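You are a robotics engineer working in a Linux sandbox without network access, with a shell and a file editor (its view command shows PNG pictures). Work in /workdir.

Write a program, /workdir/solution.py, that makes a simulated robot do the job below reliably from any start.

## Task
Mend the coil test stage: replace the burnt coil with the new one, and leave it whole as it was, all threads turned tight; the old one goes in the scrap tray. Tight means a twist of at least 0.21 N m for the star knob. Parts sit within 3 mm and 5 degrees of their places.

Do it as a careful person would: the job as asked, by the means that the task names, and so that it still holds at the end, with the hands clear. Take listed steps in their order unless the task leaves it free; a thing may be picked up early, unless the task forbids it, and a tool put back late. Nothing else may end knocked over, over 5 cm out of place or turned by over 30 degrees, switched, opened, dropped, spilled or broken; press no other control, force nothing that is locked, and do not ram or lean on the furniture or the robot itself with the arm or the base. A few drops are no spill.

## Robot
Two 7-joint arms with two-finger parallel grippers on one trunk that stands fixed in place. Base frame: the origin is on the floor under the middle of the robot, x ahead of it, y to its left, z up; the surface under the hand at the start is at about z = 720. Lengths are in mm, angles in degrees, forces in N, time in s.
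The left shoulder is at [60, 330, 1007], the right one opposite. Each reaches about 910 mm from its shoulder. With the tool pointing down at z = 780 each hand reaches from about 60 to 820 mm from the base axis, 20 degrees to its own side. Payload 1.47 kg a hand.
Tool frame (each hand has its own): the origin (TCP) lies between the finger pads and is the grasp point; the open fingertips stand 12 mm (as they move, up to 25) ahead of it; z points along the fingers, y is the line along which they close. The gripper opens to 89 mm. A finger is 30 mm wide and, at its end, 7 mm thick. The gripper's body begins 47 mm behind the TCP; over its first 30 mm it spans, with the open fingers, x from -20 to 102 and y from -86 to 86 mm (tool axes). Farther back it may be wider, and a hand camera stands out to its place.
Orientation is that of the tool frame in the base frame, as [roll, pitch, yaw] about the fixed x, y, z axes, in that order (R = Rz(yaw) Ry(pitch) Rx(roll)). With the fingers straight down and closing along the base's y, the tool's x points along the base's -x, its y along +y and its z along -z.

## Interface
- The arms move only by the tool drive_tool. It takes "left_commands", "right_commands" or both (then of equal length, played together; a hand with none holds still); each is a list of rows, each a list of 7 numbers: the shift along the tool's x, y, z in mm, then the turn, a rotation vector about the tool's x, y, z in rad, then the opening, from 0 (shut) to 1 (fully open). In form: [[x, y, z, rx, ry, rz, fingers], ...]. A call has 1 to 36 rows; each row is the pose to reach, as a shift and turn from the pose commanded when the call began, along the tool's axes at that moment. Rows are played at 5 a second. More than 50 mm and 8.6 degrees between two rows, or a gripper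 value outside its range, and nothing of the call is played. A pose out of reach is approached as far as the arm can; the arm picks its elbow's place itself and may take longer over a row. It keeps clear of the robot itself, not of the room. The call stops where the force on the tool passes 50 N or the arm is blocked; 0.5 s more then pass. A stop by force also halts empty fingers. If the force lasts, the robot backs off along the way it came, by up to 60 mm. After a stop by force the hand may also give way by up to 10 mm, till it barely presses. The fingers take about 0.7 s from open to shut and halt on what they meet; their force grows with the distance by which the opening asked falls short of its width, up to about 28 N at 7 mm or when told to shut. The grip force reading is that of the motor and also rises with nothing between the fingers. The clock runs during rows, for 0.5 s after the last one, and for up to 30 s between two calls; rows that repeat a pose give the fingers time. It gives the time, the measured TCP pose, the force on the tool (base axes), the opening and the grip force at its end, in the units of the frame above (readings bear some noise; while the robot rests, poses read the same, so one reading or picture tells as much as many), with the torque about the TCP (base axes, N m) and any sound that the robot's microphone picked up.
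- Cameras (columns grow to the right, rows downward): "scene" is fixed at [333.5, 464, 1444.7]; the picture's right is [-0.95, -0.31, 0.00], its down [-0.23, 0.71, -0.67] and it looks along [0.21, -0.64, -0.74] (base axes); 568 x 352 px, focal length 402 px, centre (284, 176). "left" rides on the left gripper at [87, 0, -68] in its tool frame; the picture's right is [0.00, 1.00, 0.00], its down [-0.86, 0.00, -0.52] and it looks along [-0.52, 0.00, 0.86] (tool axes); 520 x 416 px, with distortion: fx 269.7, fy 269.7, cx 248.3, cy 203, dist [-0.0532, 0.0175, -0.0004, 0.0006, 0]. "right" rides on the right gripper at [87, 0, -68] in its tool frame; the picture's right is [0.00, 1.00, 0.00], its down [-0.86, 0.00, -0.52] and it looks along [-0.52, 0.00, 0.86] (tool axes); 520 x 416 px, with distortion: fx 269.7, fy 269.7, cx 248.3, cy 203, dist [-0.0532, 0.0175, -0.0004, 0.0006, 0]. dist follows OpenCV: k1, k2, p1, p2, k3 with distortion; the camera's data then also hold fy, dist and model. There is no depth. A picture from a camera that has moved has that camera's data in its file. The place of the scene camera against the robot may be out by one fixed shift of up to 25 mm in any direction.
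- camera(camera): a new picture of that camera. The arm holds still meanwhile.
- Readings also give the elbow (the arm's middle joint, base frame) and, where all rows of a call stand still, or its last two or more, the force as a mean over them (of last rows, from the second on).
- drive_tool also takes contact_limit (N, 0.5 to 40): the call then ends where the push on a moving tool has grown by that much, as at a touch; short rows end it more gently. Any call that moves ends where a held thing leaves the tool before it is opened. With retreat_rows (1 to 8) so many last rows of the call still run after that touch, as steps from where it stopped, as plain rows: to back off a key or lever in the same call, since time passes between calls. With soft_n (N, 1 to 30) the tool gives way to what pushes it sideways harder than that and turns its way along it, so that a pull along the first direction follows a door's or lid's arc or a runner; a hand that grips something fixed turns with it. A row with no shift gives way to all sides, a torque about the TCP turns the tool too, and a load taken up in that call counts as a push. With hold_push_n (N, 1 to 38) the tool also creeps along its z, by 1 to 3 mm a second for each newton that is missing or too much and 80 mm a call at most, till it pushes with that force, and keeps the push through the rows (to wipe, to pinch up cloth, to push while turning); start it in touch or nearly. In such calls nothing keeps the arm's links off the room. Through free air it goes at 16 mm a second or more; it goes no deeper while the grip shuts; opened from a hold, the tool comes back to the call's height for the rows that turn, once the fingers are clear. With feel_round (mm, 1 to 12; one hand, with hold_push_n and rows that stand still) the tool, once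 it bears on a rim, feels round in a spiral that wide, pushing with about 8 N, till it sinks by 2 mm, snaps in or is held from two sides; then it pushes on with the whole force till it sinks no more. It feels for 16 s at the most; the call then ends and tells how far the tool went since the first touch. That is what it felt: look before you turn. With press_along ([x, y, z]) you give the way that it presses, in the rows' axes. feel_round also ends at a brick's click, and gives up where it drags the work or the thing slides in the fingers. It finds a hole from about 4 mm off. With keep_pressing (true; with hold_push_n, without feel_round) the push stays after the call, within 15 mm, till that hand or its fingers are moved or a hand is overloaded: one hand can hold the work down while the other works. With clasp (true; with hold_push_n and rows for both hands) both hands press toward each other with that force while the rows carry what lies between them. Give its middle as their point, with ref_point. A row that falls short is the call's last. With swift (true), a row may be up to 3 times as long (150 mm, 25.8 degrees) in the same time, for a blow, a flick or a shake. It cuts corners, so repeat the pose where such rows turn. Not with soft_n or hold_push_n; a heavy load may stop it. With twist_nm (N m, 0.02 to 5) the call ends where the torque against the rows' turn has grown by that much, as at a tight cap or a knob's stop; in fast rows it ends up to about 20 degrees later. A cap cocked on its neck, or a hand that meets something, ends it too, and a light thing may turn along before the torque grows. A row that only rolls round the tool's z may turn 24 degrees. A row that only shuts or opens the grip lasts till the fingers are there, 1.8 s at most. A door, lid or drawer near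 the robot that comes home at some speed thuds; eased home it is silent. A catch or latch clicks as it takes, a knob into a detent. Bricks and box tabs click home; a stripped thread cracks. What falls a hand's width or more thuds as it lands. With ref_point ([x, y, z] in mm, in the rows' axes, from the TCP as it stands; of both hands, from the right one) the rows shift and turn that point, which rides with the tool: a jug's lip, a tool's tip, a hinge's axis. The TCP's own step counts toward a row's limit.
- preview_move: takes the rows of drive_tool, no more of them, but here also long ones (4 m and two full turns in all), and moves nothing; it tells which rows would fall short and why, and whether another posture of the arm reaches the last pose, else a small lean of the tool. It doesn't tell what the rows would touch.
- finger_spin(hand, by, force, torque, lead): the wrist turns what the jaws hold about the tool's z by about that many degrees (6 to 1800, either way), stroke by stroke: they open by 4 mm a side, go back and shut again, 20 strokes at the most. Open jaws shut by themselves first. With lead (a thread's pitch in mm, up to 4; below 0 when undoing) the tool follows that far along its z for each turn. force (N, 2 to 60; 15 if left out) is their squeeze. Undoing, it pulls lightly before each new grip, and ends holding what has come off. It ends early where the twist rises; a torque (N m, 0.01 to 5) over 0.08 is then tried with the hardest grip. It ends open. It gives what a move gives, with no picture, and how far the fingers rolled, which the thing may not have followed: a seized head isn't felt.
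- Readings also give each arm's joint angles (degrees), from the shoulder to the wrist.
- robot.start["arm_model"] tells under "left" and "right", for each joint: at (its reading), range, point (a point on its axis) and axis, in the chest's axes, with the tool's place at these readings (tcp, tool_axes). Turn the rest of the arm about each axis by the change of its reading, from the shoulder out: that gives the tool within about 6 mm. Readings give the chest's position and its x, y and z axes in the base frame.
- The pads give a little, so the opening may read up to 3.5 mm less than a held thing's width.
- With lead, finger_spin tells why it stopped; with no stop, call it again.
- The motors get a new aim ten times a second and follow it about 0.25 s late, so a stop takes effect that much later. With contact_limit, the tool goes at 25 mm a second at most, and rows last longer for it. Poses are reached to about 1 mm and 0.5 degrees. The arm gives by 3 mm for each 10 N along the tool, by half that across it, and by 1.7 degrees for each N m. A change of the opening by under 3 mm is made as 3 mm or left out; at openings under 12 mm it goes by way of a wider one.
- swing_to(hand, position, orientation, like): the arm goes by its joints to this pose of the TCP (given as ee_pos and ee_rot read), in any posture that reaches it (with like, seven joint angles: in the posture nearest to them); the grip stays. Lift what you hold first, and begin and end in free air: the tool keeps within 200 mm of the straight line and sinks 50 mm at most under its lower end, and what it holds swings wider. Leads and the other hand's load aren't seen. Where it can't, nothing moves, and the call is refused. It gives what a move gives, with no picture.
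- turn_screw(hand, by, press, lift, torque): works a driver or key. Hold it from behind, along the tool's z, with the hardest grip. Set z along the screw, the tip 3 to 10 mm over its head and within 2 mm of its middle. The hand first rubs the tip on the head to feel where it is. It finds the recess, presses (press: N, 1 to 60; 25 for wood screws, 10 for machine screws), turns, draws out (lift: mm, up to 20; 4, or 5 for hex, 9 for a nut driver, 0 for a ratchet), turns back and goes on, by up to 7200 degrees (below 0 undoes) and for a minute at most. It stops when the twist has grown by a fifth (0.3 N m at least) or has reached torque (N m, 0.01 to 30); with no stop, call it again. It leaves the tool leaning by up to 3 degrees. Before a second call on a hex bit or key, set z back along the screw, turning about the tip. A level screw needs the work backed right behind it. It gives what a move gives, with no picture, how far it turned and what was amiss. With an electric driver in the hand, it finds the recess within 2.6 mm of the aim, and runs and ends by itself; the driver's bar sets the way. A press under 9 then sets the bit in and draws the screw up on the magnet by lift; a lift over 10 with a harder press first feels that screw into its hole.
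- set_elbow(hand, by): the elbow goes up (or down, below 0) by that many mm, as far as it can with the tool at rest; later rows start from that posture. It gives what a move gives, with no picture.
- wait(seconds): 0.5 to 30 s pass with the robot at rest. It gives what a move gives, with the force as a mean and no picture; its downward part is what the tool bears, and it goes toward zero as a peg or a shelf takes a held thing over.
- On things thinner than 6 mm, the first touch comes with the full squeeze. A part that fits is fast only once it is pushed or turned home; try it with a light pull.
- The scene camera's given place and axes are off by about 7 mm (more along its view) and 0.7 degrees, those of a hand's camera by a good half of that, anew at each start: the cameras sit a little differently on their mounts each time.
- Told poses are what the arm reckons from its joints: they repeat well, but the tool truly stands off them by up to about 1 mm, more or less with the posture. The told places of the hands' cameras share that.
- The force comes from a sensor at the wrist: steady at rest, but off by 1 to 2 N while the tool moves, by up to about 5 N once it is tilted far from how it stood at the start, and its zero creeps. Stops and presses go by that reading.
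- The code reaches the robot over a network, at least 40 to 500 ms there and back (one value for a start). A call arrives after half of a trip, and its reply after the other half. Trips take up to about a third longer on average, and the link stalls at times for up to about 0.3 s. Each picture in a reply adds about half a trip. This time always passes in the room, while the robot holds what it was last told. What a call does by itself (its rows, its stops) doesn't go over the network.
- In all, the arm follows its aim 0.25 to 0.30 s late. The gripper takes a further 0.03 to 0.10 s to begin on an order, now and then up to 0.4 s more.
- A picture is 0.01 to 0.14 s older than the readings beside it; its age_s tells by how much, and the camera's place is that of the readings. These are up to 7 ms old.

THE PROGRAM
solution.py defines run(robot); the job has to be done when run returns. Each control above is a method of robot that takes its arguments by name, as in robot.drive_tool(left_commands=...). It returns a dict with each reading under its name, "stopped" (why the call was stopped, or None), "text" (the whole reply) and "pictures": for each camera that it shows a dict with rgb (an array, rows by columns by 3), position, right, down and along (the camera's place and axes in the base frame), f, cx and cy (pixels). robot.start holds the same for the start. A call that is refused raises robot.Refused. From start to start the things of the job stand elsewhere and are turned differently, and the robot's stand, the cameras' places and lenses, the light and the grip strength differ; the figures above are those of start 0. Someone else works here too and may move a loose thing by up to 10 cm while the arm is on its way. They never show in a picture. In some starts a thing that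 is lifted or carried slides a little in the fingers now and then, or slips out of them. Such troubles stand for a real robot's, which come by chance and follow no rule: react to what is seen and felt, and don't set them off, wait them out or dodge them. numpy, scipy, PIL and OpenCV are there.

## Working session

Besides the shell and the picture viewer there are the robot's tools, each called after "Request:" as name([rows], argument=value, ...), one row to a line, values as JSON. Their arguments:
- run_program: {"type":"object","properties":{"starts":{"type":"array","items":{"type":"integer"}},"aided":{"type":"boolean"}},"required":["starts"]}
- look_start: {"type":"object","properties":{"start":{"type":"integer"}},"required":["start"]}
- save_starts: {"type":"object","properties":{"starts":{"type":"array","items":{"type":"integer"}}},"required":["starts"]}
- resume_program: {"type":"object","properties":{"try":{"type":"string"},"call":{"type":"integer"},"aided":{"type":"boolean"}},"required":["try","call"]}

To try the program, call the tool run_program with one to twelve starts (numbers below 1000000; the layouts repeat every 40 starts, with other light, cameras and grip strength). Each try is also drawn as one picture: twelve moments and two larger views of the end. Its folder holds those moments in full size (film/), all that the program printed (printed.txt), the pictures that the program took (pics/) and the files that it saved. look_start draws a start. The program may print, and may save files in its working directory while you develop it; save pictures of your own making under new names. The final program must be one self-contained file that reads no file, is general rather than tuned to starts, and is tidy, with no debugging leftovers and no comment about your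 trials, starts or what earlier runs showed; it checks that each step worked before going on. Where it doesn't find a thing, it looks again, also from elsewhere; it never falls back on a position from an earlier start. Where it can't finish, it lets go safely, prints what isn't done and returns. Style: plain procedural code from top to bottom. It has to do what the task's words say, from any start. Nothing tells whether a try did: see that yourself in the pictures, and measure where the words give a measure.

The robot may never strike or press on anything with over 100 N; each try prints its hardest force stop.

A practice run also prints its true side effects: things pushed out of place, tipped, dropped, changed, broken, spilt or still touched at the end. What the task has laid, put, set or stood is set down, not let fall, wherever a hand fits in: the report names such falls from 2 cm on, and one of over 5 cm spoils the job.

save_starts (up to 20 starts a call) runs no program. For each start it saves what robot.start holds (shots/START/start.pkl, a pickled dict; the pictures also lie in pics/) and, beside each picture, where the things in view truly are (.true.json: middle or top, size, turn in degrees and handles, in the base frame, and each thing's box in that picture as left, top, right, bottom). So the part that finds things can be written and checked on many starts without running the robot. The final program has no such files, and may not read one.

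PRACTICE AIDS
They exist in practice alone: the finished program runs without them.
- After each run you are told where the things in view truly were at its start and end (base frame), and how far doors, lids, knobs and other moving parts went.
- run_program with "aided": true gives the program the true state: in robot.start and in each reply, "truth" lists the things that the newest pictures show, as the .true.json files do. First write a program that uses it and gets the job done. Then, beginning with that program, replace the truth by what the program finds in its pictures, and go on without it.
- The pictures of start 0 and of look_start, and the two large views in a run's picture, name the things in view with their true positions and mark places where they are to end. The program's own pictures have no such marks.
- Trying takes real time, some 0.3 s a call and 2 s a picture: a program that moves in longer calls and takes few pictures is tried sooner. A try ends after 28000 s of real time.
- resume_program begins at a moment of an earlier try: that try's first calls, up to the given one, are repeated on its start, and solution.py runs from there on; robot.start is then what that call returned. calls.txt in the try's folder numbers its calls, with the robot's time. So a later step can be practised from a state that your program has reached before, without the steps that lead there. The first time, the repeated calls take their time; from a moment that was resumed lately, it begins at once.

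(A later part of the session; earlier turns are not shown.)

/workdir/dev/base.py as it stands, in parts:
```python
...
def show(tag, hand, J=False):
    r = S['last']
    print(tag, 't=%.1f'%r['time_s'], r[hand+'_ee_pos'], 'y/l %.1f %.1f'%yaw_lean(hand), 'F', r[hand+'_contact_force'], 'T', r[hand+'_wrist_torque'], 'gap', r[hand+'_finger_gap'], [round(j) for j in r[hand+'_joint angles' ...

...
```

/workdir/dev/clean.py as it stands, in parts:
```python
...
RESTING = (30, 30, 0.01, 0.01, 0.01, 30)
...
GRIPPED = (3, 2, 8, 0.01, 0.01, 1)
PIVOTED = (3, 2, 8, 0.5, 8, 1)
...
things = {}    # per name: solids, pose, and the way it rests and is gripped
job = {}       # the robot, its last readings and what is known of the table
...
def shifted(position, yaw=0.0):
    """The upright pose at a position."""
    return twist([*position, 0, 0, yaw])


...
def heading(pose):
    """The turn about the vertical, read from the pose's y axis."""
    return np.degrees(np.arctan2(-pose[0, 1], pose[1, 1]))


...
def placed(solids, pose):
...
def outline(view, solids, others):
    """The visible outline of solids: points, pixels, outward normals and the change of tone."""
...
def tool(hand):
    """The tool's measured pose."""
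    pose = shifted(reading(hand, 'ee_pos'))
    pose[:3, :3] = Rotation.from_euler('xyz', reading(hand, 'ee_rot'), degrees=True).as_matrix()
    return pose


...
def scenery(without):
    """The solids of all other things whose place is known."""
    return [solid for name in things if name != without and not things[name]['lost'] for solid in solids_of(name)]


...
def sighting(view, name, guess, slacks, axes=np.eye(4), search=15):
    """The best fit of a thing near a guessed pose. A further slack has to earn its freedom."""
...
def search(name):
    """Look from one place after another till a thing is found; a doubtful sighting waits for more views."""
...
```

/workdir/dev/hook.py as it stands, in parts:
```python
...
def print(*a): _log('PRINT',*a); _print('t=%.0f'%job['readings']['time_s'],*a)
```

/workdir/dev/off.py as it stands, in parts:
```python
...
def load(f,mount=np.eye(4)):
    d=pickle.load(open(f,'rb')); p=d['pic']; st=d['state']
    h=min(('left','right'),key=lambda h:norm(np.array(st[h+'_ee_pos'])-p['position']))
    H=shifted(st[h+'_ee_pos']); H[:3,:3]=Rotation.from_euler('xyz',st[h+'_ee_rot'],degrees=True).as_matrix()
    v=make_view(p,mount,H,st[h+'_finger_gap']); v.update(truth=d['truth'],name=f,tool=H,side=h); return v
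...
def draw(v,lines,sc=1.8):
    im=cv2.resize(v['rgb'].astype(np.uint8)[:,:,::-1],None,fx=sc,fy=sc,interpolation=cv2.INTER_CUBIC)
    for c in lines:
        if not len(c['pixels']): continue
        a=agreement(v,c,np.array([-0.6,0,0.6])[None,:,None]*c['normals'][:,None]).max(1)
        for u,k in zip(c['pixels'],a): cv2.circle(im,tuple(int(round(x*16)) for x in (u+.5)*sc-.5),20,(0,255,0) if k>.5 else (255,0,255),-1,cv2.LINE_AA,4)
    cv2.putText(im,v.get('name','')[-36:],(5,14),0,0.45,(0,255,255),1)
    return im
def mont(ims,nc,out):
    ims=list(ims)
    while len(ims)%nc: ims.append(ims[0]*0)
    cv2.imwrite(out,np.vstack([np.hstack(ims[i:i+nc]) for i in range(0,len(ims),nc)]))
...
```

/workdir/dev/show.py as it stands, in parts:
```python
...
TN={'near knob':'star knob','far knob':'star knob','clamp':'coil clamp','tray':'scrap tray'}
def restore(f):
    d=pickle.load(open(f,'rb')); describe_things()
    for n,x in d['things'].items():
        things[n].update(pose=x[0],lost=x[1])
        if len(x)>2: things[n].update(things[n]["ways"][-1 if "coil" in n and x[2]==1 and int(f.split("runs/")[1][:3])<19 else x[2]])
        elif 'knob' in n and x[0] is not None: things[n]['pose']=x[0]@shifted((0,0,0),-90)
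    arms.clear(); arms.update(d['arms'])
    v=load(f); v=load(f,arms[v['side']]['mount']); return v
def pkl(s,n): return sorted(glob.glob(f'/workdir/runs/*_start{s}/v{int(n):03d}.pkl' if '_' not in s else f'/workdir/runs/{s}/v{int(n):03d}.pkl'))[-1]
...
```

Request:
run_program(starts=[314,315,316,317,318,319,320,321,322,323,324,325], aided=true)

```text
start 314: the program ran to its end; ended at 1054 s after 583 calls; force stops 0; side effects: none; picture: runs/027_start314/film.png
truly, at the start (base frame, mm): new coil middle [659.0, -155.0, 745.0], turned 159.0 degrees; coil clamp middle [665.0, 50.0, 799.0], turned -90.0 degrees; star knob middle [612.0, 50.0, 803.0], turned -90.0 degrees; star knob middle [718.0, 50.0, 803.0], turned -90.0 degrees; burnt coil middle [665.0, 50.0, 761.0], turned -90.0 degrees; scrap top [569.0, 289.0, 724.0], turned -117.0 degrees; scrap tray middle [569.0, 289.0, 735.0], turned -117.0 degrees; terminal block middle [595.0, -365.0, 741.0], turned -90.0 degrees; blue relay middle [595.0, -425.0, 744.0], turned 0.0 degrees; left parts holder middle [630.0, -395.0, 728.0], turned -90.0 degrees; yellow fuse middle [665.0, -425.0, 741.0], turned 0.0 degrees
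truly, at the end (base frame, mm): new coil middle [665.0, 50.0, 761.0], turned 90.0 degrees; coil clamp middle [665.0, 50.0, 799.0], turned -90.0 degrees; star knob middle [612.0, 50.0, 803.0], turned 78.0 degrees; star knob middle [718.0, 50.0, 803.0], turned -38.0 degrees; burnt coil middle [565.0, 293.0, 749.0], turned -90.0 degrees; scrap tray middle [569.0, 289.0, 735.0], turned -117.0 degrees; terminal block middle [595.0, -365.0, 741.0], turned -90.0 degrees; blue relay middle [595.0, -425.0, 744.0], turned 0.0 degrees; blue relay middle [665.0, -365.0, 744.0], turned -90.0 degrees; left parts holder middle [630.0, -395.0, 728.0], turned -90.0 degrees; yellow fuse middle [665.0, -425.0, 741.0], turned 0.0 degrees
t=903 The far knob is tight at 0.35 N m.
t=1040 The near knob is tight at 0.35 N m.
t=1054 The stage is mended.

start 315: the program ran to its end; ended at 986 s after 568 calls; force stops 0; side effects: none; picture: runs/027_start315/film.png
truly, at the start (base frame, mm): new coil middle [605.0, -279.0, 745.0], turned 142.0 degrees; coil clamp middle [665.0, 50.0, 799.0], turned -90.0 degrees; star knob middle [612.0, 50.0, 803.0], turned -90.0 degrees; star knob middle [718.0, 50.0, 803.0], turned -90.0 degrees; burnt coil middle [665.0, 50.0, 761.0], turned -90.0 degrees; scrap top [697.0, 275.0, 724.0], turned -96.0 degrees; terminal block middle [595.0, -365.0, 741.0], turned -90.0 degrees; blue relay middle [595.0, -425.0, 744.0], turned 0.0 degrees; blue relay middle [665.0, -365.0, 744.0], turned -90.0 degrees; left parts holder middle [630.0, -395.0, 728.0], turned -90.0 degrees; scrap tray middle [697.0, 275.0, 735.0], turned -96.0 degrees
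truly, at the end (base frame, mm): new coil middle [665.0, 50.0, 761.0], turned 90.0 degrees; coil clamp middle [666.0, 50.0, 799.0], turned -90.0 degrees; star knob middle [612.0, 50.0, 803.0], turned 7.0 degrees; star knob middle [718.0, 50.0, 803.0], turned -44.0 degrees; burnt coil middle [698.0, 273.0, 749.0], turned -90.0 degrees; scrap top [697.0, 275.0, 724.0], turned -96.0 degrees; terminal block middle [595.0, -365.0, 741.0], turned -90.0 degrees; blue relay middle [595.0, -425.0, 744.0], turned 0.0 degrees; blue relay middle [665.0, -365.0, 744.0], turned -90.0 degrees; scrap tray middle [697.0, 275.0, 735.0], turned -96.0 degrees; left parts holder middle [630.0, -395.0, 728.0], turned -90.0 degrees
t=829 The far knob is tight at 0.35 N m.
t=974 The near knob is tight at 0.40 N m.
t=986 The stage is mended.

start 316: the program ran to its end; ended at 768 s after 453 calls; force stops 0; side effects: none; picture: runs/027_start316/film.png
truly, at the start (base frame, mm): new coil middle [533.0, -210.0, 745.0], turned -27.0 degrees; coil clamp middle [615.0, 0.0, 799.0], turned -90.0 degrees; star knob middle [562.0, 0.0, 803.0], turned -90.0 degrees; star knob middle [668.0, 0.0, 803.0], turned -90.0 degrees; burnt coil middle [615.0, 0.0, 761.0], turned -90.0 degrees; scrap top [488.0, 214.0, 724.0], turned -69.0 degrees; scrap tray middle [488.0, 214.0, 735.0], turned -69.0 degrees
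truly, at the end (base frame, mm): new coil middle [615.0, 0.0, 761.0], turned -91.0 degrees; coil clamp middle [616.0, 1.0, 799.0], turned -90.0 degrees; star knob middle [562.0, 0.0, 803.0], turned -6.0 degrees; star knob middle [668.0, 0.0, 803.0], turned -11.0 degrees; burnt coil middle [489.0, 215.0, 749.0], turned -90.0 degrees; scrap top [488.0, 214.0, 724.0], turned -69.0 degrees; scrap tray middle [488.0, 214.0, 735.0], turned -69.0 degrees; terminal block middle [545.0, -415.0, 741.0], turned -90.0 degrees; blue relay middle [615.0, -415.0, 744.0], turned -90.0 degrees; blue relay middle [545.0, -475.0, 744.0], turned 0.0 degrees; left parts holder middle [580.0, -445.0, 728.0], turned -90.0 degrees; yellow fuse middle [615.0, -475.0, 741.0], turned 0.0 degrees
t=615 The far knob is tight at 0.35 N m.
t=755 The near knob is tight at 0.33 N m.
t=768 The stage is mended.

start 317: the program ran to its end; ended at 754 s after 470 calls; force stops 0; side effects: none; picture: runs/027_start317/film.png
truly, at the start (base frame, mm): new coil middle [474.0, -55.0, 745.0], turned 94.0 degrees; coil clamp middle [615.0, 50.0, 799.0], turned -90.0 degrees; star knob middle [562.0, 50.0, 803.0], turned -90.0 degrees; star knob middle [668.0, 50.0, 803.0], turned -90.0 degrees; burnt coil middle [615.0, 50.0, 761.0], turned -90.0 degrees; scrap top [457.0, 210.0, 724.0], turned -101.0 degrees; scrap tray middle [457.0, 210.0, 735.0], turned -101.0 degrees; terminal block middle [545.0, -365.0, 741.0], turned -90.0 degrees; blue relay middle [615.0, -365.0, 744.0], turned -90.0 degrees; blue relay middle [545.0, -425.0, 744.0], turned 0.0 degrees; left parts holder middle [580.0, -395.0, 728.0], turned -90.0 degrees; yellow fuse middle [615.0, -425.0, 741.0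], turned 0.0 degrees
truly, at the end (base frame, mm): new coil middle [615.0, 50.0, 761.0], turned 91.0 degrees; coil clamp middle [614.0, 50.0, 799.0], turned -90.0 degrees; star knob middle [562.0, 50.0, 803.0], turned 72.0 degrees; star knob middle [668.0, 50.0, 803.0], turned 79.0 degrees; burnt coil middle [458.0, 208.0, 749.0], turned -90.0 degrees; scrap top [457.0, 210.0, 724.0], turned -101.0 degrees; scrap tray middle [457.0, 210.0, 735.0], turned -101.0 degrees; terminal block middle [545.0, -365.0, 741.0], turned -90.0 degrees; blue relay middle [615.0, -365.0, 744.0], turned -90.0 degrees; blue relay middle [545.0, -425.0, 744.0], turned 0.0 degrees; left parts holder middle [580.0, -395.0, 728.0], turned -90.0 degrees; yellow fuse middle [615.0, -425.0, 741.0], turned 0.0 degrees
t=596 The far knob is tight at 0.39 N m.
t=740 The near knob is tight at 0.36 N m.
t=754 The stage is mended.

start 318: the program ran to its end; ended at 1134 s after 559 calls; force stops 0; side effects: none; picture: runs/027_start318/film.png
truly, at the start (base frame, mm): new coil middle [601.0, -242.0, 745.0], turned 1.0 degrees; coil clamp middle [665.0, -50.0, 799.0], turned -90.0 degrees; star knob middle [612.0, -50.0, 803.0], turned -90.0 degrees; star knob middle [718.0, -50.0, 803.0], turned -90.0 degrees; burnt coil middle [665.0, -50.0, 761.0], turned -90.0 degrees; scrap top [556.0, 198.0, 724.0], turned -62.0 degrees; terminal block middle [595.0, -465.0, 741.0], turned -90.0 degrees; blue relay middle [665.0, -465.0, 744.0], turned -90.0 degrees; left parts holder middle [630.0, -495.0, 728.0], turned -90.0 degrees; blue relay middle [595.0, -525.0, 744.0], turned 0.0 degrees; scrap tray middle [556.0, 198.0, 735.0], turned -62.0 degrees; yellow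 fuse middle [665.0, -525.0, 741.0], turned 0.0 degrees; leaflet middle [903.0, -55.0, 853.0], turned -87.0 degrees
truly, at the end (base frame, mm): new coil middle [666.0, -49.0, 761.0], turned -90.0 degrees; coil clamp middle [666.0, -49.0, 799.0], turned -90.0 degrees; star knob middle [612.0, -50.0, 803.0], turned -11.0 degrees; star knob middle [718.0, -50.0, 803.0], turned -106.0 degrees; burnt coil middle [557.0, 201.0, 749.0], turned -90.0 degrees; scrap top [556.0, 198.0, 724.0], turned -62.0 degrees; scrap tray middle [556.0, 198.0, 735.0], turned -62.0 degrees; terminal block middle [595.0, -465.0, 741.0], turned -90.0 degrees; blue relay middle [665.0, -465.0, 744.0], turned -90.0 degrees; blue relay middle [595.0, -525.0, 744.0], turned 0.0 degrees; left parts holder middle [630.0, -495.0, 728.0], turned -90.0 degrees; thumb nut middle [645.0, 505.0, 727.0], turned -90.0 degrees; yellow fuse middle [665.0, -525.0, 741.0], turned 0.0 degrees
t=965 The far knob is tight at 0.34 N m.
t=1120 The near knob is tight at 0.36 N m.
t=1134 The stage is mended.

start 319: the program ran to its end; ended at 772 s after 481 calls; force stops 0; side effects: none; picture: runs/027_start319/film.png
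truly, at the start (base frame, mm): new coil middle [510.0, -102.0, 745.0], turned -23.0 degrees; coil clamp middle [615.0, 50.0, 799.0], turned -90.0 degrees; star knob middle [562.0, 50.0, 803.0], turned -90.0 degrees; star knob middle [668.0, 50.0, 803.0], turned -90.0 degrees; burnt coil middle [615.0, 50.0, 761.0], turned -90.0 degrees; scrap top [524.0, 294.0, 724.0], turned -92.0 degrees; scrap tray middle [524.0, 294.0, 735.0], turned -92.0 degrees; terminal block middle [545.0, -365.0, 741.0], turned -90.0 degrees; blue relay middle [615.0, -365.0, 744.0], turned -90.0 degrees; blue relay middle [545.0, -425.0, 744.0], turned 0.0 degrees; left parts holder middle [580.0, -395.0, 728.0], turned -90.0 degrees; thumb nut middle [595.0, 605.0, 727.0], turned -90.0 degrees; red magnet middle [465.0, 600.0, 730.0], turned -90.0 degrees; yellow fuse middle [615.0, -425.0, 741.0], turned 0.0 degrees; rotor sensor middle [705.0, 595.0, 737.0], turned -90.0 degrees; sensor holder middle [705.0, 595.0, 726.0], turned -90.0 degrees
truly, at the end (base frame, mm): new coil middle [616.0, 50.0, 761.0], turned 90.0 degrees; coil clamp middle [615.0, 50.0, 799.0], turned -90.0 degrees; star knob middle [562.0, 50.0, 803.0], turned 73.0 degrees; star knob middle [668.0, 50.0, 803.0], turned 43.0 degrees; burnt coil middle [523.0, 295.0, 749.0], turned -90.0 degrees; scrap top [524.0, 294.0, 724.0], turned -92.0 degrees; scrap tray middle [524.0, 294.0, 735.0], turned -92.0 degrees; terminal block middle [545.0, -365.0, 741.0], turned -90.0 degrees; blue relay middle [615.0, -365.0, 744.0], turned -90.0 degrees; blue relay middle [545.0, -425.0, 744.0], turned 0.0 degrees; left parts holder middle [580.0, -395.0, 728.0], turned -90.0 degrees; yellow fuse middle [615.0, -425.0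, 741.0], turned 0.0 degrees
t=486 Trouble: the fingers missed the far knob.
t=626 The far knob is tight at 0.34 N m.
t=758 The near knob is tight at 0.33 N m.
t=772 The stage is mended.

start 320: the program ran to its end; ended at 747 s after 456 calls; force stops 0; side effects: none; picture: runs/027_start320/film.png
truly, at the start (base frame, mm): new coil middle [478.0, -278.0, 745.0], turned -180.0 degrees; coil clamp middle [615.0, -100.0, 799.0], turned -90.0 degrees; star knob middle [562.0, -100.0, 803.0], turned -90.0 degrees; star knob middle [668.0, -100.0, 803.0], turned -90.0 degrees; burnt coil middle [615.0, -100.0, 761.0], turned -90.0 degrees; scrap top [473.0, 105.0, 724.0], turned -60.0 degrees; scrap tray middle [473.0, 105.0, 735.0], turned -60.0 degrees; terminal block middle [545.0, -515.0, 741.0], turned -90.0 degrees; blue relay middle [615.0, -515.0, 744.0], turned -90.0 degrees
truly, at the end (base frame, mm): new coil middle [615.0, -99.0, 761.0], turned 90.0 degrees; coil clamp middle [616.0, -100.0, 799.0], turned -90.0 degrees; star knob middle [562.0, -100.0, 803.0], turned -15.0 degrees; star knob middle [668.0, -100.0, 803.0], turned -20.0 degrees; burnt coil middle [473.0, 107.0, 749.0], turned -90.0 degrees; scrap top [473.0, 105.0, 724.0], turned -60.0 degrees; scrap tray middle [473.0, 105.0, 735.0], turned -60.0 degrees; terminal block middle [545.0, -515.0, 741.0], turned -90.0 degrees; blue relay middle [615.0, -515.0, 744.0], turned -90.0 degrees; leaflet middle [853.0, -115.0, 853.0], turned -97.0 degrees; left parts holder middle [580.0, -545.0, 728.0], turned -90.0 degrees; blue relay middle [545.0, -575.0, 744.0], turned 0.0 degrees
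t=603 The far knob is tight at 0.41 N m.
t=735 The near knob is tight at 0.34 N m.
t=747 The stage is mended.

start 321: the program ran to its end; ended at 989 s after 601 calls; force stops 0; side effects: none; picture: runs/027_start321/film.png
truly, at the start (base frame, mm): new coil middle [435.0, -184.0, 745.0], turned -101.0 degrees; coil clamp middle [615.0, 0.0, 799.0], turned -90.0 degrees; star knob middle [562.0, 0.0, 803.0], turned -90.0 degrees; star knob middle [668.0, 0.0, 803.0], turned -90.0 degrees; burnt coil middle [615.0, 0.0, 761.0], turned -90.0 degrees; scrap top [626.0, 246.0, 724.0], turned -75.0 degrees; terminal block middle [545.0, -415.0, 741.0], turned -90.0 degrees; blue relay middle [615.0, -415.0, 744.0], turned -90.0 degrees; blue relay middle [545.0, -475.0, 744.0], turned 0.0 degrees; left parts holder middle [580.0, -445.0, 728.0], turned -90.0 degrees; yellow fuse middle [615.0, -475.0, 741.0], turned 0.0 degrees; scrap tray middle [626.0, 246.0, 735.0], turned -75.0 degrees
truly, at the end (base frame, mm): new coil middle [616.0, 0.0, 761.0], turned -90.0 degrees; coil clamp middle [616.0, 0.0, 799.0], turned -90.0 degrees; star knob middle [562.0, 0.0, 803.0], turned -7.0 degrees; star knob middle [668.0, 0.0, 803.0], turned -11.0 degrees; burnt coil middle [627.0, 246.0, 749.0], turned -90.0 degrees; scrap top [626.0, 246.0, 724.0], turned -75.0 degrees; scrap tray middle [626.0, 246.0, 735.0], turned -75.0 degrees; terminal block middle [545.0, -415.0, 741.0], turned -90.0 degrees; blue relay middle [615.0, -415.0, 744.0], turned -90.0 degrees; blue relay middle [545.0, -475.0, 744.0], turned 0.0 degrees; left parts holder middle [580.0, -445.0, 728.0], turned -90.0 degrees; yellow fuse middle [615.0, -475.0, 741.0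], turned 0.0 degrees; leaflet middle [816.0, 56.0, 853.0], turned -92.0 degrees
t=588 Trouble: the new coil doesn't go into its seat.
t=836 The far knob is tight at 0.38 N m.
t=975 The near knob is tight at 0.37 N m.
t=989 The stage is mended.

start 322: the program ran to its end; ended at 887 s after 461 calls; force stops 0; side effects: none; picture: runs/027_start322/film.png
truly, at the start (base frame, mm): new coil middle [533.0, 6.0, 745.0], turned -169.0 degrees; coil clamp middle [665.0, 100.0, 799.0], turned -90.0 degrees; star knob middle [612.0, 100.0, 803.0], turned -90.0 degrees; star knob middle [718.0, 100.0, 803.0], turned -90.0 degrees; burnt coil middle [665.0, 100.0, 761.0], turned -90.0 degrees; scrap top [684.0, 359.0, 724.0], turned -80.0 degrees
truly, at the end (base frame, mm): new coil middle [664.0, 100.0, 761.0], turned -90.0 degrees; coil clamp middle [665.0, 100.0, 799.0], turned -90.0 degrees; star knob middle [612.0, 100.0, 803.0], turned 117.0 degrees; star knob middle [718.0, 100.0, 803.0], turned 94.0 degrees; terminal block middle [595.0, -315.0, 741.0], turned -90.0 degrees; blue relay middle [595.0, -375.0, 744.0], turned 0.0 degrees; blue relay middle [665.0, -315.0, 744.0], turned -90.0 degrees; left parts holder middle [630.0, -345.0, 728.0], turned -90.0 degrees; yellow fuse middle [665.0, -375.0, 741.0], turned 0.0 degrees
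t=717 The far knob is tight at 0.36 N m.
t=874 The near knob is tight at 0.35 N m.
t=887 The stage is mended.

start 323: the program ran to its end; ended at 844 s after 460 calls; force stops 0; side effects: none; picture: runs/027_start323/film.png
truly, at the start (base frame, mm): new coil middle [461.0, -244.0, 745.0], turned -40.0 degrees; coil clamp middle [615.0, -50.0, 799.0], turned -90.0 degrees; star knob middle [562.0, -50.0, 803.0], turned -90.0 degrees; star knob middle [668.0, -50.0, 803.0], turned -90.0 degrees; burnt coil middle [615.0, -50.0, 761.0], turned -90.0 degrees; scrap top [510.0, 203.0, 724.0], turned -80.0 degrees; scrap tray middle [510.0, 203.0, 735.0], turned -80.0 degrees; terminal block middle [545.0, -465.0, 741.0], turned -90.0 degrees
truly, at the end (base frame, mm): new coil middle [614.0, -50.0, 761.0], turned -90.0 degrees; coil clamp middle [615.0, -49.0, 799.0], turned -90.0 degrees; star knob middle [562.0, -50.0, 803.0], turned -11.0 degrees; star knob middle [668.0, -50.0, 803.0], turned -14.0 degrees; burnt coil middle [511.0, 205.0, 749.0], turned -90.0 degrees; scrap top [510.0, 203.0, 724.0], turned -80.0 degrees; scrap tray middle [510.0, 203.0, 735.0], turned -80.0 degrees; terminal block middle [545.0, -465.0, 741.0], turned -90.0 degrees; blue relay middle [615.0, -465.0, 744.0], turned -90.0 degrees; red magnet middle [465.0, 500.0, 730.0], turned -90.0 degrees; blue relay middle [545.0, -525.0, 744.0], turned 0.0 degrees; left parts holder middle [580.0, -495.0, 728.0], turned -90.0 degrees; yellow fuse middle [615.0, -525.0, 741.0], turned 0.0 degrees; blue magnet middle [480.0, 555.0, 730.0], turned -90.0 degrees
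t=683 The far knob is tight at 0.36 N m.
t=831 The near knob is tight at 0.34 N m.
t=844 The stage is mended.

start 324: the program ran to its end; ended at 878 s after 462 calls; force stops 0; side effects: none; picture: runs/027_start324/film.png
truly, at the start (base frame, mm): new coil middle [482.0, -138.0, 745.0], turned 38.0 degrees; coil clamp middle [615.0, 100.0, 799.0], turned -90.0 degrees; star knob middle [562.0, 100.0, 803.0], turned -90.0 degrees; star knob middle [668.0, 100.0, 803.0], turned -90.0 degrees; burnt coil middle [615.0, 100.0, 761.0], turned -90.0 degrees; scrap top [548.0, 348.0, 724.0], turned -105.0 degrees; terminal block middle [545.0, -315.0, 741.0], turned -90.0 degrees; blue relay middle [615.0, -315.0, 744.0], turned -90.0 degrees; blue relay middle [545.0, -375.0, 744.0], turned 0.0 degrees; left parts holder middle [580.0, -345.0, 728.0], turned -90.0 degrees; scrap tray middle [548.0, 348.0, 735.0], turned -105.0 degrees; yellow fuse middle [615.0, -375.0, 741.0], turned 0.0 degrees
truly, at the end (base frame, mm): new coil middle [616.0, 100.0, 761.0], turned 90.0 degrees; coil clamp middle [615.0, 100.0, 799.0], turned -90.0 degrees; star knob middle [562.0, 100.0, 803.0], turned 80.0 degrees; star knob middle [668.0, 100.0, 803.0], turned 90.0 degrees; burnt coil middle [549.0, 350.0, 749.0], turned -90.0 degrees; scrap top [548.0, 348.0, 724.0], turned -105.0 degrees; terminal block middle [545.0, -315.0, 741.0], turned -90.0 degrees; blue relay middle [545.0, -375.0, 744.0], turned 0.0 degrees; blue relay middle [615.0, -315.0, 744.0], turned -90.0 degrees; scrap tray middle [548.0, 348.0, 735.0], turned -105.0 degrees; left parts holder middle [580.0, -345.0, 728.0], turned -90.0 degrees; yellow fuse middle [615.0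, -375.0, 741.0], turned 0.0 degrees; leaflet middle [842.0, 95.0, 853.0], turned -81.0 degrees
t=709 The far knob is tight at 0.33 N m.
t=864 The near knob is tight at 0.38 N m.
t=878 The stage is mended.

start 325: the program ran to its end; ended at 837 s after 470 calls; force stops 0; side effects: none; picture: runs/027_start325/film.png
truly, at the start (base frame, mm): new coil middle [532.0, -29.0, 745.0], turned -103.0 degrees; coil clamp middle [665.0, 100.0, 799.0], turned -90.0 degrees; star knob middle [612.0, 100.0, 803.0], turned -90.0 degrees; star knob middle [718.0, 100.0, 803.0], turned -90.0 degrees; burnt coil middle [665.0, 100.0, 761.0], turned -90.0 degrees; scrap top [512.0, 242.0, 724.0], turned -115.0 degrees; scrap tray middle [512.0, 242.0, 735.0], turned -115.0 degrees
truly, at the end (base frame, mm): new coil middle [665.0, 100.0, 761.0], turned -90.0 degrees; coil clamp middle [665.0, 100.0, 799.0], turned -89.0 degrees; star knob middle [612.0, 100.0, 803.0], turned 84.0 degrees; star knob middle [718.0, 100.0, 803.0], turned 86.0 degrees; burnt coil middle [512.0, 241.0, 749.0], turned -90.0 degrees; scrap top [512.0, 242.0, 724.0], turned -115.0 degrees; scrap tray middle [512.0, 242.0, 735.0], turned -115.0 degrees; terminal block middle [595.0, -315.0, 741.0], turned -90.0 degrees; blue relay middle [595.0, -375.0, 744.0], turned 0.0 degrees; blue relay middle [665.0, -315.0, 744.0], turned -90.0 degrees; left parts holder middle [630.0, -345.0, 728.0], turned -90.0 degrees; yellow fuse middle [665.0, -375.0, 741.0], turned 0.0 degrees
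t=668 The far knob is tight at 0.34 N m.
t=826 The near knob is tight at 0.34 N m.
t=837 The stage is mended.
```

```bash
cd /workdir; awk '$1>465 && $1<500' runs/027_start319/log.txt | sed 's/ J \[.*\]//' | cut -c1-170; echo; awk '$1>420 && $1<660' runs/027_start321/log.txt | grep -E "SEE|PRINT|TRUTH|touch|contact|put_on_stage/move|LOOK" | grep -v -E "settle|cross_to" | sed 's/ J \[.*\]//' | cut -c1-175 | head -60
```

```text
 466.1 put_on_stage/touch_down/move l [615.2, 49.5, 823.4] y179.9 l0.1 g14.0 F [-0.1, -0.2, 0.2] Tz -0.01 stopped in row 15 (left hand): the force on the tool changed by 
 467.3 put_on_stage/let_go/open_fingers l [615.2, 49.4, 823.4] y179.9 l0.1 g30.0 F [0.0, -0.2, -0.5] Tz -0.01 
 468.6 put_on_stage/let_go/move l [615.1, 50.1, 868.3] y179.9 l0.1 g30.0 F [0.1, -0.2, -0.2] Tz -0.01 
 469.7 LOOK v027 left stage ([614.6, 50.1], -0.02)
 469.7   SEE v027 refit clamp 0.97 ([615.1, 49.5, 799.0], -0.2, 'tilt', 0.0) TRUE [([615.0, 50.0, 799.0], -90.0, 0)] 0.0s
 469.7   PLAN far knob left 145.4 0 way 0.0 0.0s
 471.1 take_up/hover_over/open_fingers l [615.0, 50.0, 867.9] y179.9 l0.1 g44.8 F [0.0, -0.2, -0.2] Tz -0.01 
 472.9 cross_to/fly/move l [475.0, 140.4, 855.6] y145.2 l-0.2 g44.8 F [0.0, -0.2, -0.4] Tz -0.01 
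 476.0 travel/cross_to/move l [475.8, 140.9, 795.3] y145.3 l-0.1 g44.8 F [0.0, 0.0, 0.1] Tz 0.0 
 477.1 LOOK v028 left stage ([614.6, 50.1], -0.02)
 477.1   SEE v028 refit far knob 0.95 ([475.2, 139.7, 729.0], -105.9, 'tilt', 0.0) TRUE [([475.0, 140.0, 729.0], -161.0, 0)] 0.1s
 478.6     TRUTH star knob [475.0, 148.0, 729.0] -161.0 0 held []
 478.6 come_down/cross_to/move l [474.6, 139.7, 779.5] y146.3 l0.3 g44.8 F [-0.1, -0.2, 0.0] Tz 0.0 
 480.2     TRUTH star knob [474.0, 195.0, 729.0] -161.0 0 held []
 480.2 come_down/cross_to/move l [475.8, 139.4, 756.0] y146.3 l0.2 g44.8 F [0.0, -0.6, -0.1] Tz -0.01 
 481.4 take_up/come_down/move l [475.0, 140.3, 750.0] y145.7 l-0.2 g44.8 F [-0.2, -0.5, -0.1] Tz -0.01 
 483.8 fetch/take_up/close_on l [475.0, 140.2, 750.2] y145.7 l-0.3 g0.0 F [-0.1, -0.3, -0.2] Tz -0.01 
 485.1 take_up/close_on/open_fingers l [475.0, 140.2, 750.2] y145.7 l-0.3 g45.6 F [-0.2, -0.3, -0.2] Tz -0.01 
 486.5 take_up/close_on/move l [474.6, 140.2, 795.4] y145.8 l-0.3 g45.6 F [-0.2, 0.1, 0.0] Tz -0.01 
 486.5 PRINT Trouble: the fingers missed the far knob.
 486.5   PLAN far knob left 182.1 0 way 0.0 0.0s
 487.6 travel/cross_to/move l [474.6, 140.1, 855.4] y145.8 l-0.3 g45.6 F [0.0, -0.1, -0.1] Tz -0.02 
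 489.2 cross_to/fly/move l [475.2, 139.4, 855.9] y182.2 l-0.2 g45.6 F [0.1, 0.0, -0.2] Tz -0.02 
 492.3 travel/cross_to/move l [475.2, 139.5, 795.2] y182.1 l0.2 g45.6 F [-0.2, 0.0, 0.0] Tz -0.01 
 493.4 LOOK v029 left stage ([614.6, 50.1], -0.02)
 493.4   SEE v029 refit far knob 0.09 ([467.2, 145.5, 729.0], -108.6, 'tilt', 0.0) TRUE [([474.0, 195.0, 729.0], -161.0, 0)] 0.1s
 493.4   SEE v029 spot far knob 0.94 ([474.1, 194.9, 729.0], 37.4, 'tilt', 0.0) TRUE [([474.0, 195.0, 729.0], -161.0, 0)] 3.1s
 493.4   PLAN far knob left 181.4 0 way 0.0 0.0s
 497.7 travel/cross_to/move l [474.9, 139.6, 856.2] y182.1 l-0.0 g45.6 F [0.1, -0.2, 0.0] Tz -0.02 
 498.6 cross_to/fly/move l [474.0, 194.2, 856.1] y181.4 l0.1 g45.6 F [-0.2, -0.2, 0.1] Tz -0.01 

 426.3 LOOK v021 left stage ([614.6, -0.5], 0.0)
 426.3   SEE v021 refit new coil 0.88 ([434.8, -184.6, 745.0], -10.7, 'tilt', 0.0) TRUE [([435.0, -184.0, 745.0], -101.0, 0)] 0.0s
 444.7 LOOK v022 left stage ([614.7, -0.3], 0.03)
 444.7   SEE v022 held True new coil 0.79 ([617.6, -0.0, 803.0], -0.1, 'tilt', 0.2) TRUE [([616.0, 0.0, 801.0], -90.0, 0)] 0.2s
 461.1 put_on_stage/touch_down/move l [613.6, -0.9, 790.2] y179.8 l-0.2 g44.0 F [0.8, -0.4, -0.1] Tz -0.01 stopped in row 20 (left hand): the force on the tool changed by as m
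 464.6 mount/put_on_stage/move l [613.8, -1.0, 790.2] y179.8 l-0.2 g44.0 F [0.6, 0.0, -0.2] Tz 0.0 stopped in row 4 (left hand): the force on the tool changed by as much as w
 468.2 mount/put_on_stage/move l [613.9, -1.0, 790.2] y179.8 l-0.2 g44.0 F [0.6, 0.1, 0.2] Tz 0.0 stopped in row 5 (left hand): the force on the tool changed by as much as w
 471.9 mount/put_on_stage/move l [614.0, -1.0, 790.2] y179.8 l-0.2 g44.0 F [0.7, 0.0, 0.1] Tz 0.0 stopped in row 5 (left hand): the force on the tool changed by as much as w
 475.4 mount/put_on_stage/move l [614.1, -1.0, 790.2] y179.8 l-0.2 g44.0 F [0.7, -0.1, 0.0] Tz 0.0 stopped in row 4 (left hand): the force on the tool changed by as much as w
 479.6 LOOK v023 left stage ([614.7, -0.3], 0.05)
 479.6   SEE v023 held True new coil 0.73 ([615.3, 0.1, 799.3], -0.1, 'tilt', 0.4) TRUE [([613.0, 1.0, 796.0], -90.0, 0)] 0.2s
 487.2 put_on_stage/touch_down/move l [612.9, -0.7, 790.4] y180.3 l-0.3 g44.0 F [0.8, -0.1, 0.1] Tz -0.01 stopped in row 21 (left hand): the force on the tool changed by as mu
 490.7 mount/put_on_stage/move l [612.8, -0.7, 790.3] y180.3 l-0.2 g44.0 F [0.6, 0.0, 0.3] Tz -0.01 stopped in row 5 (left hand): the force on the tool changed by as much as w
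 494.4 mount/put_on_stage/move l [612.9, -0.7, 790.3] y180.3 l-0.2 g44.0 F [0.7, 0.0, 0.6] Tz -0.01 stopped in row 5 (left hand): the force on the tool changed by as much as w
 497.9 mount/put_on_stage/move l [612.8, -0.7, 790.3] y180.3 l-0.2 g44.0 F [0.8, -0.2, 0.4] Tz -0.01 stopped in row 5 (left hand): the force on the tool changed by as much as 
 501.5 mount/put_on_stage/move l [612.9, -0.7, 790.3] y180.3 l-0.2 g44.0 F [0.7, -0.1, 0.5] Tz -0.01 stopped in row 5 (left hand): the force on the tool changed by as much as 
 505.6 LOOK v024 left stage ([614.9, -0.5], 0.04)
 505.6   SEE v024 held True new coil 0.78 ([614.9, -0.7, 799.1], -0.2, 'tilt', 0.4) TRUE [([612.0, 0.0, 796.0], -90.0, 1)] 0.2s
 517.1 put_on_stage/touch_down/move l [612.5, 0.1, 790.3] y179.8 l-0.2 g44.0 F [0.6, -1.6, 0.5] Tz 0.01 stopped in row 20 (left hand): the force on the tool changed by as much
 520.7 mount/put_on_stage/move l [612.9, 0.1, 790.3] y179.8 l-0.2 g44.0 F [0.9, -0.2, 0.3] Tz 0.0 stopped in row 5 (left hand): the force on the tool changed by as much as w
 524.2 mount/put_on_stage/move l [613.3, 0.1, 790.2] y179.8 l-0.2 g44.0 F [1.3, -1.1, 0.3] Tz -0.01 stopped in row 4 (left hand): the force on the tool changed by as much as w
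 527.8 mount/put_on_stage/move l [613.3, 0.0, 790.2] y179.8 l-0.2 g44.0 F [0.9, 0.0, 0.2] Tz 0.0 stopped in row 5 (left hand): the force on the tool changed by as much as w
 531.6 mount/put_on_stage/move l [613.7, 0.0, 790.2] y179.8 l-0.2 g44.0 F [0.8, -0.2, 0.3] Tz 0.0 stopped in row 5 (left hand): the force on the tool changed by as much as w
 535.6 LOOK v025 left stage ([614.6, -0.5], 0.02)
 535.6   SEE v025 held True new coil 0.71 ([615.2, -0.1, 800.7], 0.2, 'tilt', 0.4) TRUE [([613.0, 1.0, 798.0], -90.0, 0)] 0.2s
 543.1 put_on_stage/touch_down/move l [612.1, -0.8, 790.2] y179.8 l-0.2 g44.0 F [0.8, 0.3, 0.1] Tz 0.0 stopped in row 20 (left hand): the force on the tool changed by as much 
 546.7 mount/put_on_stage/move l [612.6, -0.9, 790.1] y179.9 l-0.2 g44.0 F [1.3, 0.0, 0.4] Tz 0.01 stopped in row 5 (left hand): the force on the tool changed by as much as w
 550.1 mount/put_on_stage/move l [612.3, -1.0, 790.1] y179.8 l-0.2 g44.0 F [1.0, 0.2, 0.0] Tz 0.02 stopped in row 4 (left hand): the force on the tool changed by as much as w
 553.7 mount/put_on_stage/move l [612.6, -1.0, 790.1] y179.8 l-0.2 g44.0 F [1.1, -0.1, 0.0] Tz 0.0 stopped in row 5 (left hand): the force on the tool changed by as much as w
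 557.1 mount/put_on_stage/move l [612.6, -1.0, 790.1] y179.8 l-0.2 g44.0 F [1.0, -0.1, 0.1] Tz 0.0 stopped in row 4 (left hand): the force on the tool changed by as much as w
 561.2 LOOK v026 left stage ([614.6, -0.4], 0.02)
 561.2   SEE v026 held True new coil 0.74 ([614.2, -0.3, 799.3], 0.1, 'tilt', 0.2) TRUE [([612.0, 0.0, 797.0], -90.0, 0)] 0.2s
 570.3 put_on_stage/touch_down/move l [611.7, 0.7, 814.7] y179.8 l-0.1 g44.0 F [0.6, -1.5, -0.9] Tz 0.02 stopped in row 4 (left hand): the force on the tool changed by as much
 574.0 LOOK v027 left stage ([614.7, -0.4], 0.02)
 574.0   SEE v027 held True new coil 0.73 ([613.7, -0.1, 800.1], 0.1, 'tilt', 0.4) TRUE [([612.0, 0.0, 797.0], -90.0, 0)] 0.2s
 587.0 put_on_stage/touch_down/move l [612.7, -1.0, 814.0] y180.3 l0.0 g44.0 F [0.6, 0.6, -2.0] Tz -0.02 stopped in row 3 (left hand): the force on the tool changed by as much
 587.9 PRINT Trouble: the new coil doesn't go into its seat.
 600.7 set_down/touch_down/move l [393.4, 79.3, 774.1] y179.8 l-0.2 g44.0 F [0.8, -0.1, -1.9] Tz 0.0 stopped in row 15 (left hand): the force on the tool changed by as much as
 604.5 LOOK v028 left stage ([614.7, -0.4], 0.02)
 604.5   SEE v028 refit new coil 0.89 ([393.5, 78.9, 745.0], -0.0, 'tilt', 0.0) TRUE [([393.0, 79.0, 745.0], -90.0, 0)] 0.1s
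 606.8 LOOK v029 left stage ([614.7, -0.4], 0.02)
 606.8   SEE v029 refit new coil 0.91 ([393.6, 78.9, 745.0], -0.4, 'tilt', 0.0) TRUE [([393.0, 79.0, 745.0], -90.0, 0)] 0.0s
 623.5 LOOK v030 left stage ([614.5, -0.6], 0.05)
 623.5   SEE v030 held True new coil 0.81 ([616.5, -0.2, 801.8], 0.0, 'tilt', 0.2) TRUE [([615.0, 0.0, 800.0], -90.0, 0)] 0.2s
 631.1 put_on_stage/touch_down/move l [613.1, -1.4, 790.5] y179.8 l0.0 g44.0 F [0.7, -0.1, 0.0] Tz 0.0 stopped in row 21 (left hand): the force on the tool changed by as much 
 632.2 LOOK v031 left stage ([614.8, -0.8], 0.03)
 632.2   SEE v031 held True new coil 0.74 ([615.6, -1.5, 764.1], 0.1, 'tilt', 0.3) TRUE [([613.0, -1.0, 761.0], -90.0, 0)] 0.2s
 637.8 LOOK v032 left stage ([614.7, -0.6], 0.04)
 637.8   SEE v032 refit new coil 0.86 ([616.6, -0.6, 761.0], 0.2, 'tilt', 0.0) TRUE [([616.0, 0.0, 761.0], -90.0, 0)] 0.0s
 646.3 LOOK v033 left stage ([614.7, -0.6], 0.04)
 646.3   SEE v033 refit clamp 1.00 ([435.9, -1.1, 733.0], -0.2, 'tilt', 0.0) TRUE [([436.0, -1.0, 733.0], -90.0, 0)] 0.0s
```

```bash
cd /workdir; export OMP_NUM_THREADS=1 OPENBLAS_NUM_THREADS=1; cat > /tmp/c.py <<'EOF'
exec(open('/workdir/dev/show.py').read().split("if __name__")[0])
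ims=[]
for n in (22,23):
    f=pkl('027_start321',n); v=restore(f); job['readings']=pickle.load(open(f,'rb'))['state']; hand=v['side']
    axes=shifted((0,0,0),heading(tool(hand))); P=things['new coil']['pose']
    s=sighting(v,'new coil',P,[GRIPPED],axes,24); print(P[:3,3],s['pose'][:3,3],s['score'])
    im=draw(v,[outline(v,placed(things['new coil']['solids'],s['pose']),scenery('new coil'))],3); ims.append(im[450:1150,350:1150])
mont(ims,2,'dev/o.png')
EOF
python3 /tmp/c.py
```

```text
[ 6.15370988e+02 -6.69249557e-02  8.00401748e+02] [ 6.17731602e+02 -2.72912912e-02  8.03142754e+02] 0.781695438434557
[6.15120115e+02 1.53833802e-01 7.99306776e+02] [6.15263954e+02 8.11750238e-02 7.99281738e+02] 0.7332028571418503
```

View /workdir/dev/o.png

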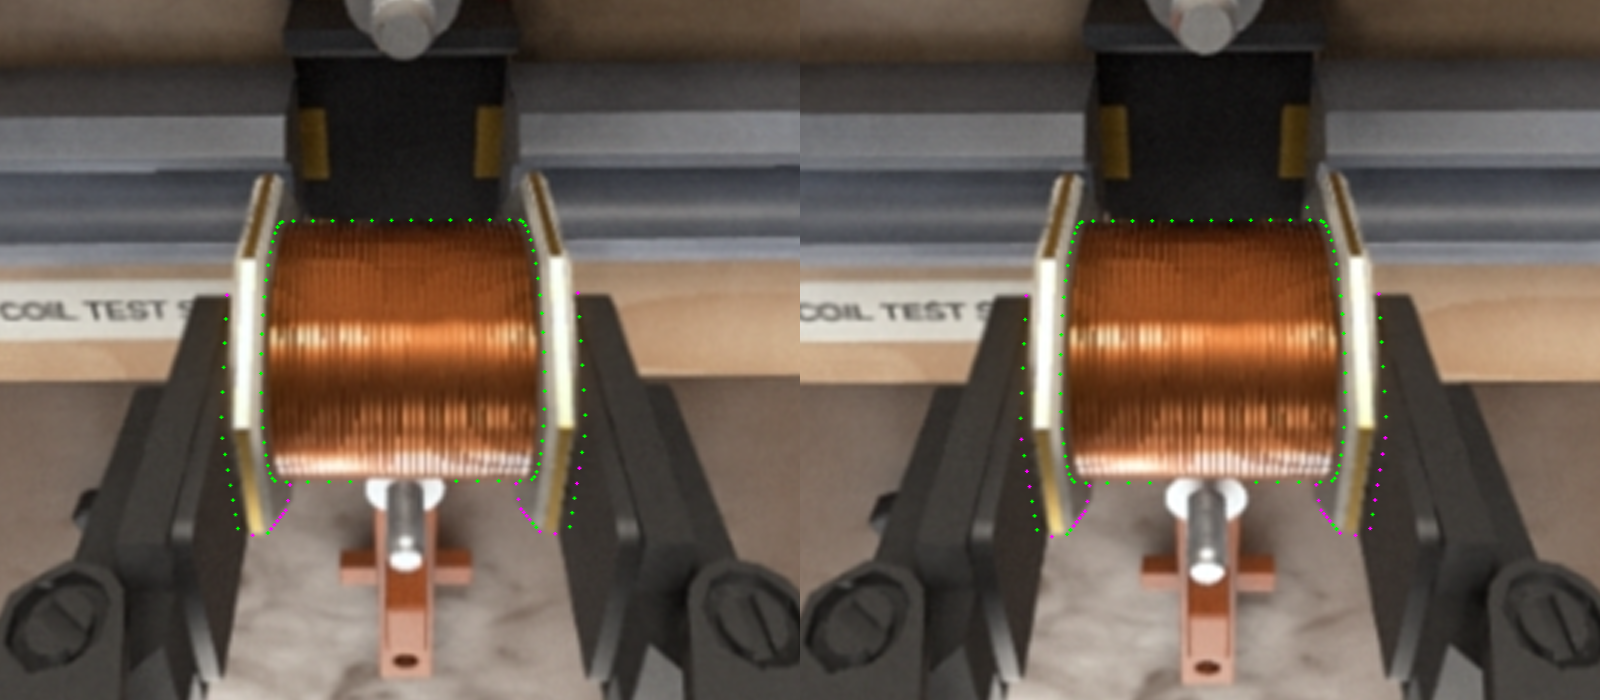

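```bash
cd /workdir; export OMP_NUM_THREADS=1 OPENBLAS_NUM_THREADS=1; cat > dev/held2.py <<'EOF'
exec(open('/workdir/dev/show.py').read().split("if __name__")[0])
import re,ast
name=sys.argv[1]; res={}
SN={'cur':[GRIPPED,PIVOTED],'s.3':[(0.3,2,0.3,.01,.01,1),GRIPPED,PIVOTED],'s.15':[(0.15,2,0.15,.01,.01,1),GRIPPED,PIVOTED],'s.6':[(0.6,2,0.6,.01,.01,1),GRIPPED,PIVOTED]}
for r in sorted(sum([glob.glob(f'/workdir/runs/{p}_*') for p in ('024','025','026','027')],[])):
    L=open(r+'/log.txt').read(); ts=np.array(ast.literal_eval(re.search(r'TRUTH burnt coil (\[.*?\])',L).group(1)))
    m=re.search(r'SEE v(\d+) held True '+name,L)
    if not m: continue
    f=r+'/v%s.pkl'%m.group(1); v=restore(f); T=[t for t in v['truth'] or [] if t['name']==TN.get(name,name)]
    if not T: continue
    P=things[name]['pose']; t=np.array(min(T,key=lambda t:norm(t['centre']-P[:3,3]))['centre'])
    job['readings']=pickle.load(open(f,'rb'))['state']; axes=shifted((0,0,0),heading(tool(v['side'])))
    st=sighting(v,'stage',things['stage']['pose'],[RESTING],search=12)['pose'][:3,3]-[*ts[:2],720]
    for slide in ((0,0,0),(0,0,3),(0,0,6),(4,0,1),(-4,0,1)):
        for k,sl in SN.items():
            res.setdefault((slide,k),[]).append(sighting(v,name,shifted(slide)@P,sl,axes,24)['pose'][:3,3]-t-st)
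for k,e in res.items():
    e=np.array(e); print(name,k,len(e),'x mean %.1f sd %.2f max %.1f | z mean %.1f sd %.2f max %.1f'%(e[:,0].mean(),e[:,0].std(),abs(e[:,0]).max(),e[:,2].mean(),e[:,2].std(),abs(e[:,2]).max()))
EOF
python3 dev/held2.py "new coil" > /tmp/c1.txt & python3 dev/held2.py "clamp" > /tmp/c2.txt; wait; cat /tmp/c1.txt /tmp/c2.txt
```

```text
new coil ((0, 0, 0), 'cur') 46 x mean 0.1 sd 0.79 max 2.0 | z mean 0.4 sd 0.87 max 2.1
new coil ((0, 0, 0), 's.3') 46 x mean 0.2 sd 0.68 max 2.0 | z mean 0.3 sd 0.75 max 2.1
new coil ((0, 0, 0), 's.15') 46 x mean 0.2 sd 0.70 max 2.0 | z mean 0.3 sd 0.76 max 2.1
new coil ((0, 0, 0), 's.6') 46 x mean 0.1 sd 0.63 max 2.0 | z mean 0.2 sd 0.72 max 2.1
new coil ((0, 0, 3), 'cur') 46 x mean 0.2 sd 0.86 max 2.3 | z mean 0.5 sd 0.91 max 2.3
new coil ((0, 0, 3), 's.3') 46 x mean 0.2 sd 0.86 max 2.3 | z mean 0.5 sd 0.98 max 2.5
new coil ((0, 0, 3), 's.15') 46 x mean 0.2 sd 0.86 max 2.3 | z mean 0.5 sd 0.93 max 2.4
new coil ((0, 0, 3), 's.6') 46 x mean 0.3 sd 0.83 max 2.3 | z mean 0.8 sd 1.16 max 2.8
new coil ((0, 0, 6), 'cur') 46 x mean 0.6 sd 1.00 max 3.1 | z mean 0.9 sd 1.10 max 3.9
new coil ((0, 0, 6), 's.3') 46 x mean 0.6 sd 1.00 max 3.1 | z mean 0.9 sd 1.10 max 3.9
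new coil ((0, 0, 6), 's.15') 46 x mean 0.6 sd 1.00 max 3.1 | z mean 0.9 sd 1.10 max 3.9
new coil ((0, 0, 6), 's.6') 46 x mean 0.6 sd 1.00 max 3.1 | z mean 0.9 sd 1.10 max 3.9
new coil ((4, 0, 1), 'cur') 46 x mean 1.0 sd 0.98 max 2.9 | z mean 1.2 sd 1.02 max 3.1
new coil ((4, 0, 1), 's.3') 46 x mean 1.0 sd 0.98 max 2.9 | z mean 1.2 sd 1.02 max 3.1
new coil ((4, 0, 1), 's.15') 46 x mean 1.0 sd 0.98 max 2.9 | z mean 1.2 sd 1.02 max 3.1
new coil ((4, 0, 1), 's.6') 46 x mean 1.0 sd 0.98 max 2.9 | z mean 1.2 sd 1.02 max 3.1
new coil ((-4, 0, 1), 'cur') 46 x mean -0.5 sd 0.73 max 2.1 | z mean -0.4 sd 0.83 max 1.8
new coil ((-4, 0, 1), 's.3') 46 x mean -0.5 sd 0.73 max 2.1 | z mean -0.4 sd 0.83 max 1.8
new coil ((-4, 0, 1), 's.15') 46 x mean -0.5 sd 0.73 max 2.1 | z mean -0.4 sd 0.83 max 1.8
new coil ((-4, 0, 1), 's.6') 46 x mean -0.6 sd 0.75 max 2.1 | z mean -0.4 sd 0.83 max 1.8
clamp ((0, 0, 0), 'cur') 46 x mean -0.1 sd 0.32 max 0.8 | z mean -0.2 sd 0.40 max 1.1
clamp ((0, 0, 0), 's.3') 46 x mean -0.0 sd 0.45 max 1.1 | z mean -0.1 sd 0.54 max 1.1
clamp ((0, 0, 0), 's.15') 46 x mean -0.0 sd 0.48 max 1.1 | z mean -0.1 sd 0.57 max 1.2
clamp ((0, 0, 0), 's.6') 46 x mean -0.0 sd 0.39 max 1.1 | z mean -0.1 sd 0.49 max 1.0
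clamp ((0, 0, 3), 'cur') 46 x mean -0.1 sd 0.32 max 0.7 | z mean -0.2 sd 0.40 max 1.0
clamp ((0, 0, 3), 's.3') 46 x mean -0.1 sd 0.32 max 0.7 | z mean -0.2 sd 0.40 max 1.0
clamp ((0, 0, 3), 's.15') 46 x mean -0.1 sd 0.32 max 0.7 | z mean -0.1 sd 0.53 max 2.2
clamp ((0, 0, 3), 's.6') 46 x mean -0.1 sd 0.32 max 0.7 | z mean -0.1 sd 0.51 max 2.1
clamp ((0, 0, 6), 'cur') 46 x mean -0.1 sd 0.38 max 1.6 | z mean 0.0 sd 1.00 max 6.2
clamp ((0, 0, 6), 's.3') 46 x mean -0.1 sd 0.38 max 1.6 | z mean 0.0 sd 1.00 max 6.2
clamp ((0, 0, 6), 's.15') 46 x mean -0.1 sd 0.38 max 1.6 | z mean 0.0 sd 1.00 max 6.2
clamp ((0, 0, 6), 's.6') 46 x mean -0.1 sd 0.38 max 1.6 | z mean 0.0 sd 1.00 max 6.2
clamp ((4, 0, 1), 'cur') 46 x mean 0.1 sd 0.32 max 0.8 | z mean -0.0 sd 0.41 max 0.9
clamp ((4, 0, 1), 's.3') 46 x mean 0.1 sd 0.32 max 0.8 | z mean -0.0 sd 0.41 max 0.9
clamp ((4, 0, 1), 's.15') 46 x mean 0.1 sd 0.32 max 0.8 | z mean -0.0 sd 0.41 max 0.9
clamp ((4, 0, 1), 's.6') 46 x mean 0.1 sd 0.32 max 0.8 | z mean -0.0 sd 0.41 max 0.9
clamp ((-4, 0, 1), 'cur') 46 x mean -0.8 sd 0.83 max 3.2 | z mean -0.6 sd 0.55 max 2.1
clamp ((-4, 0, 1), 's.3') 46 x mean -0.8 sd 0.83 max 3.2 | z mean -0.6 sd 0.55 max 2.1
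clamp ((-4, 0, 1), 's.15') 46 x mean -0.8 sd 0.83 max 3.2 | z mean -0.6 sd 0.55 max 2.1
clamp ((-4, 0, 1), 's.6') 46 x mean -0.8 sd 0.83 max 3.2 | z mean -0.6 sd 0.55 max 2.1
```

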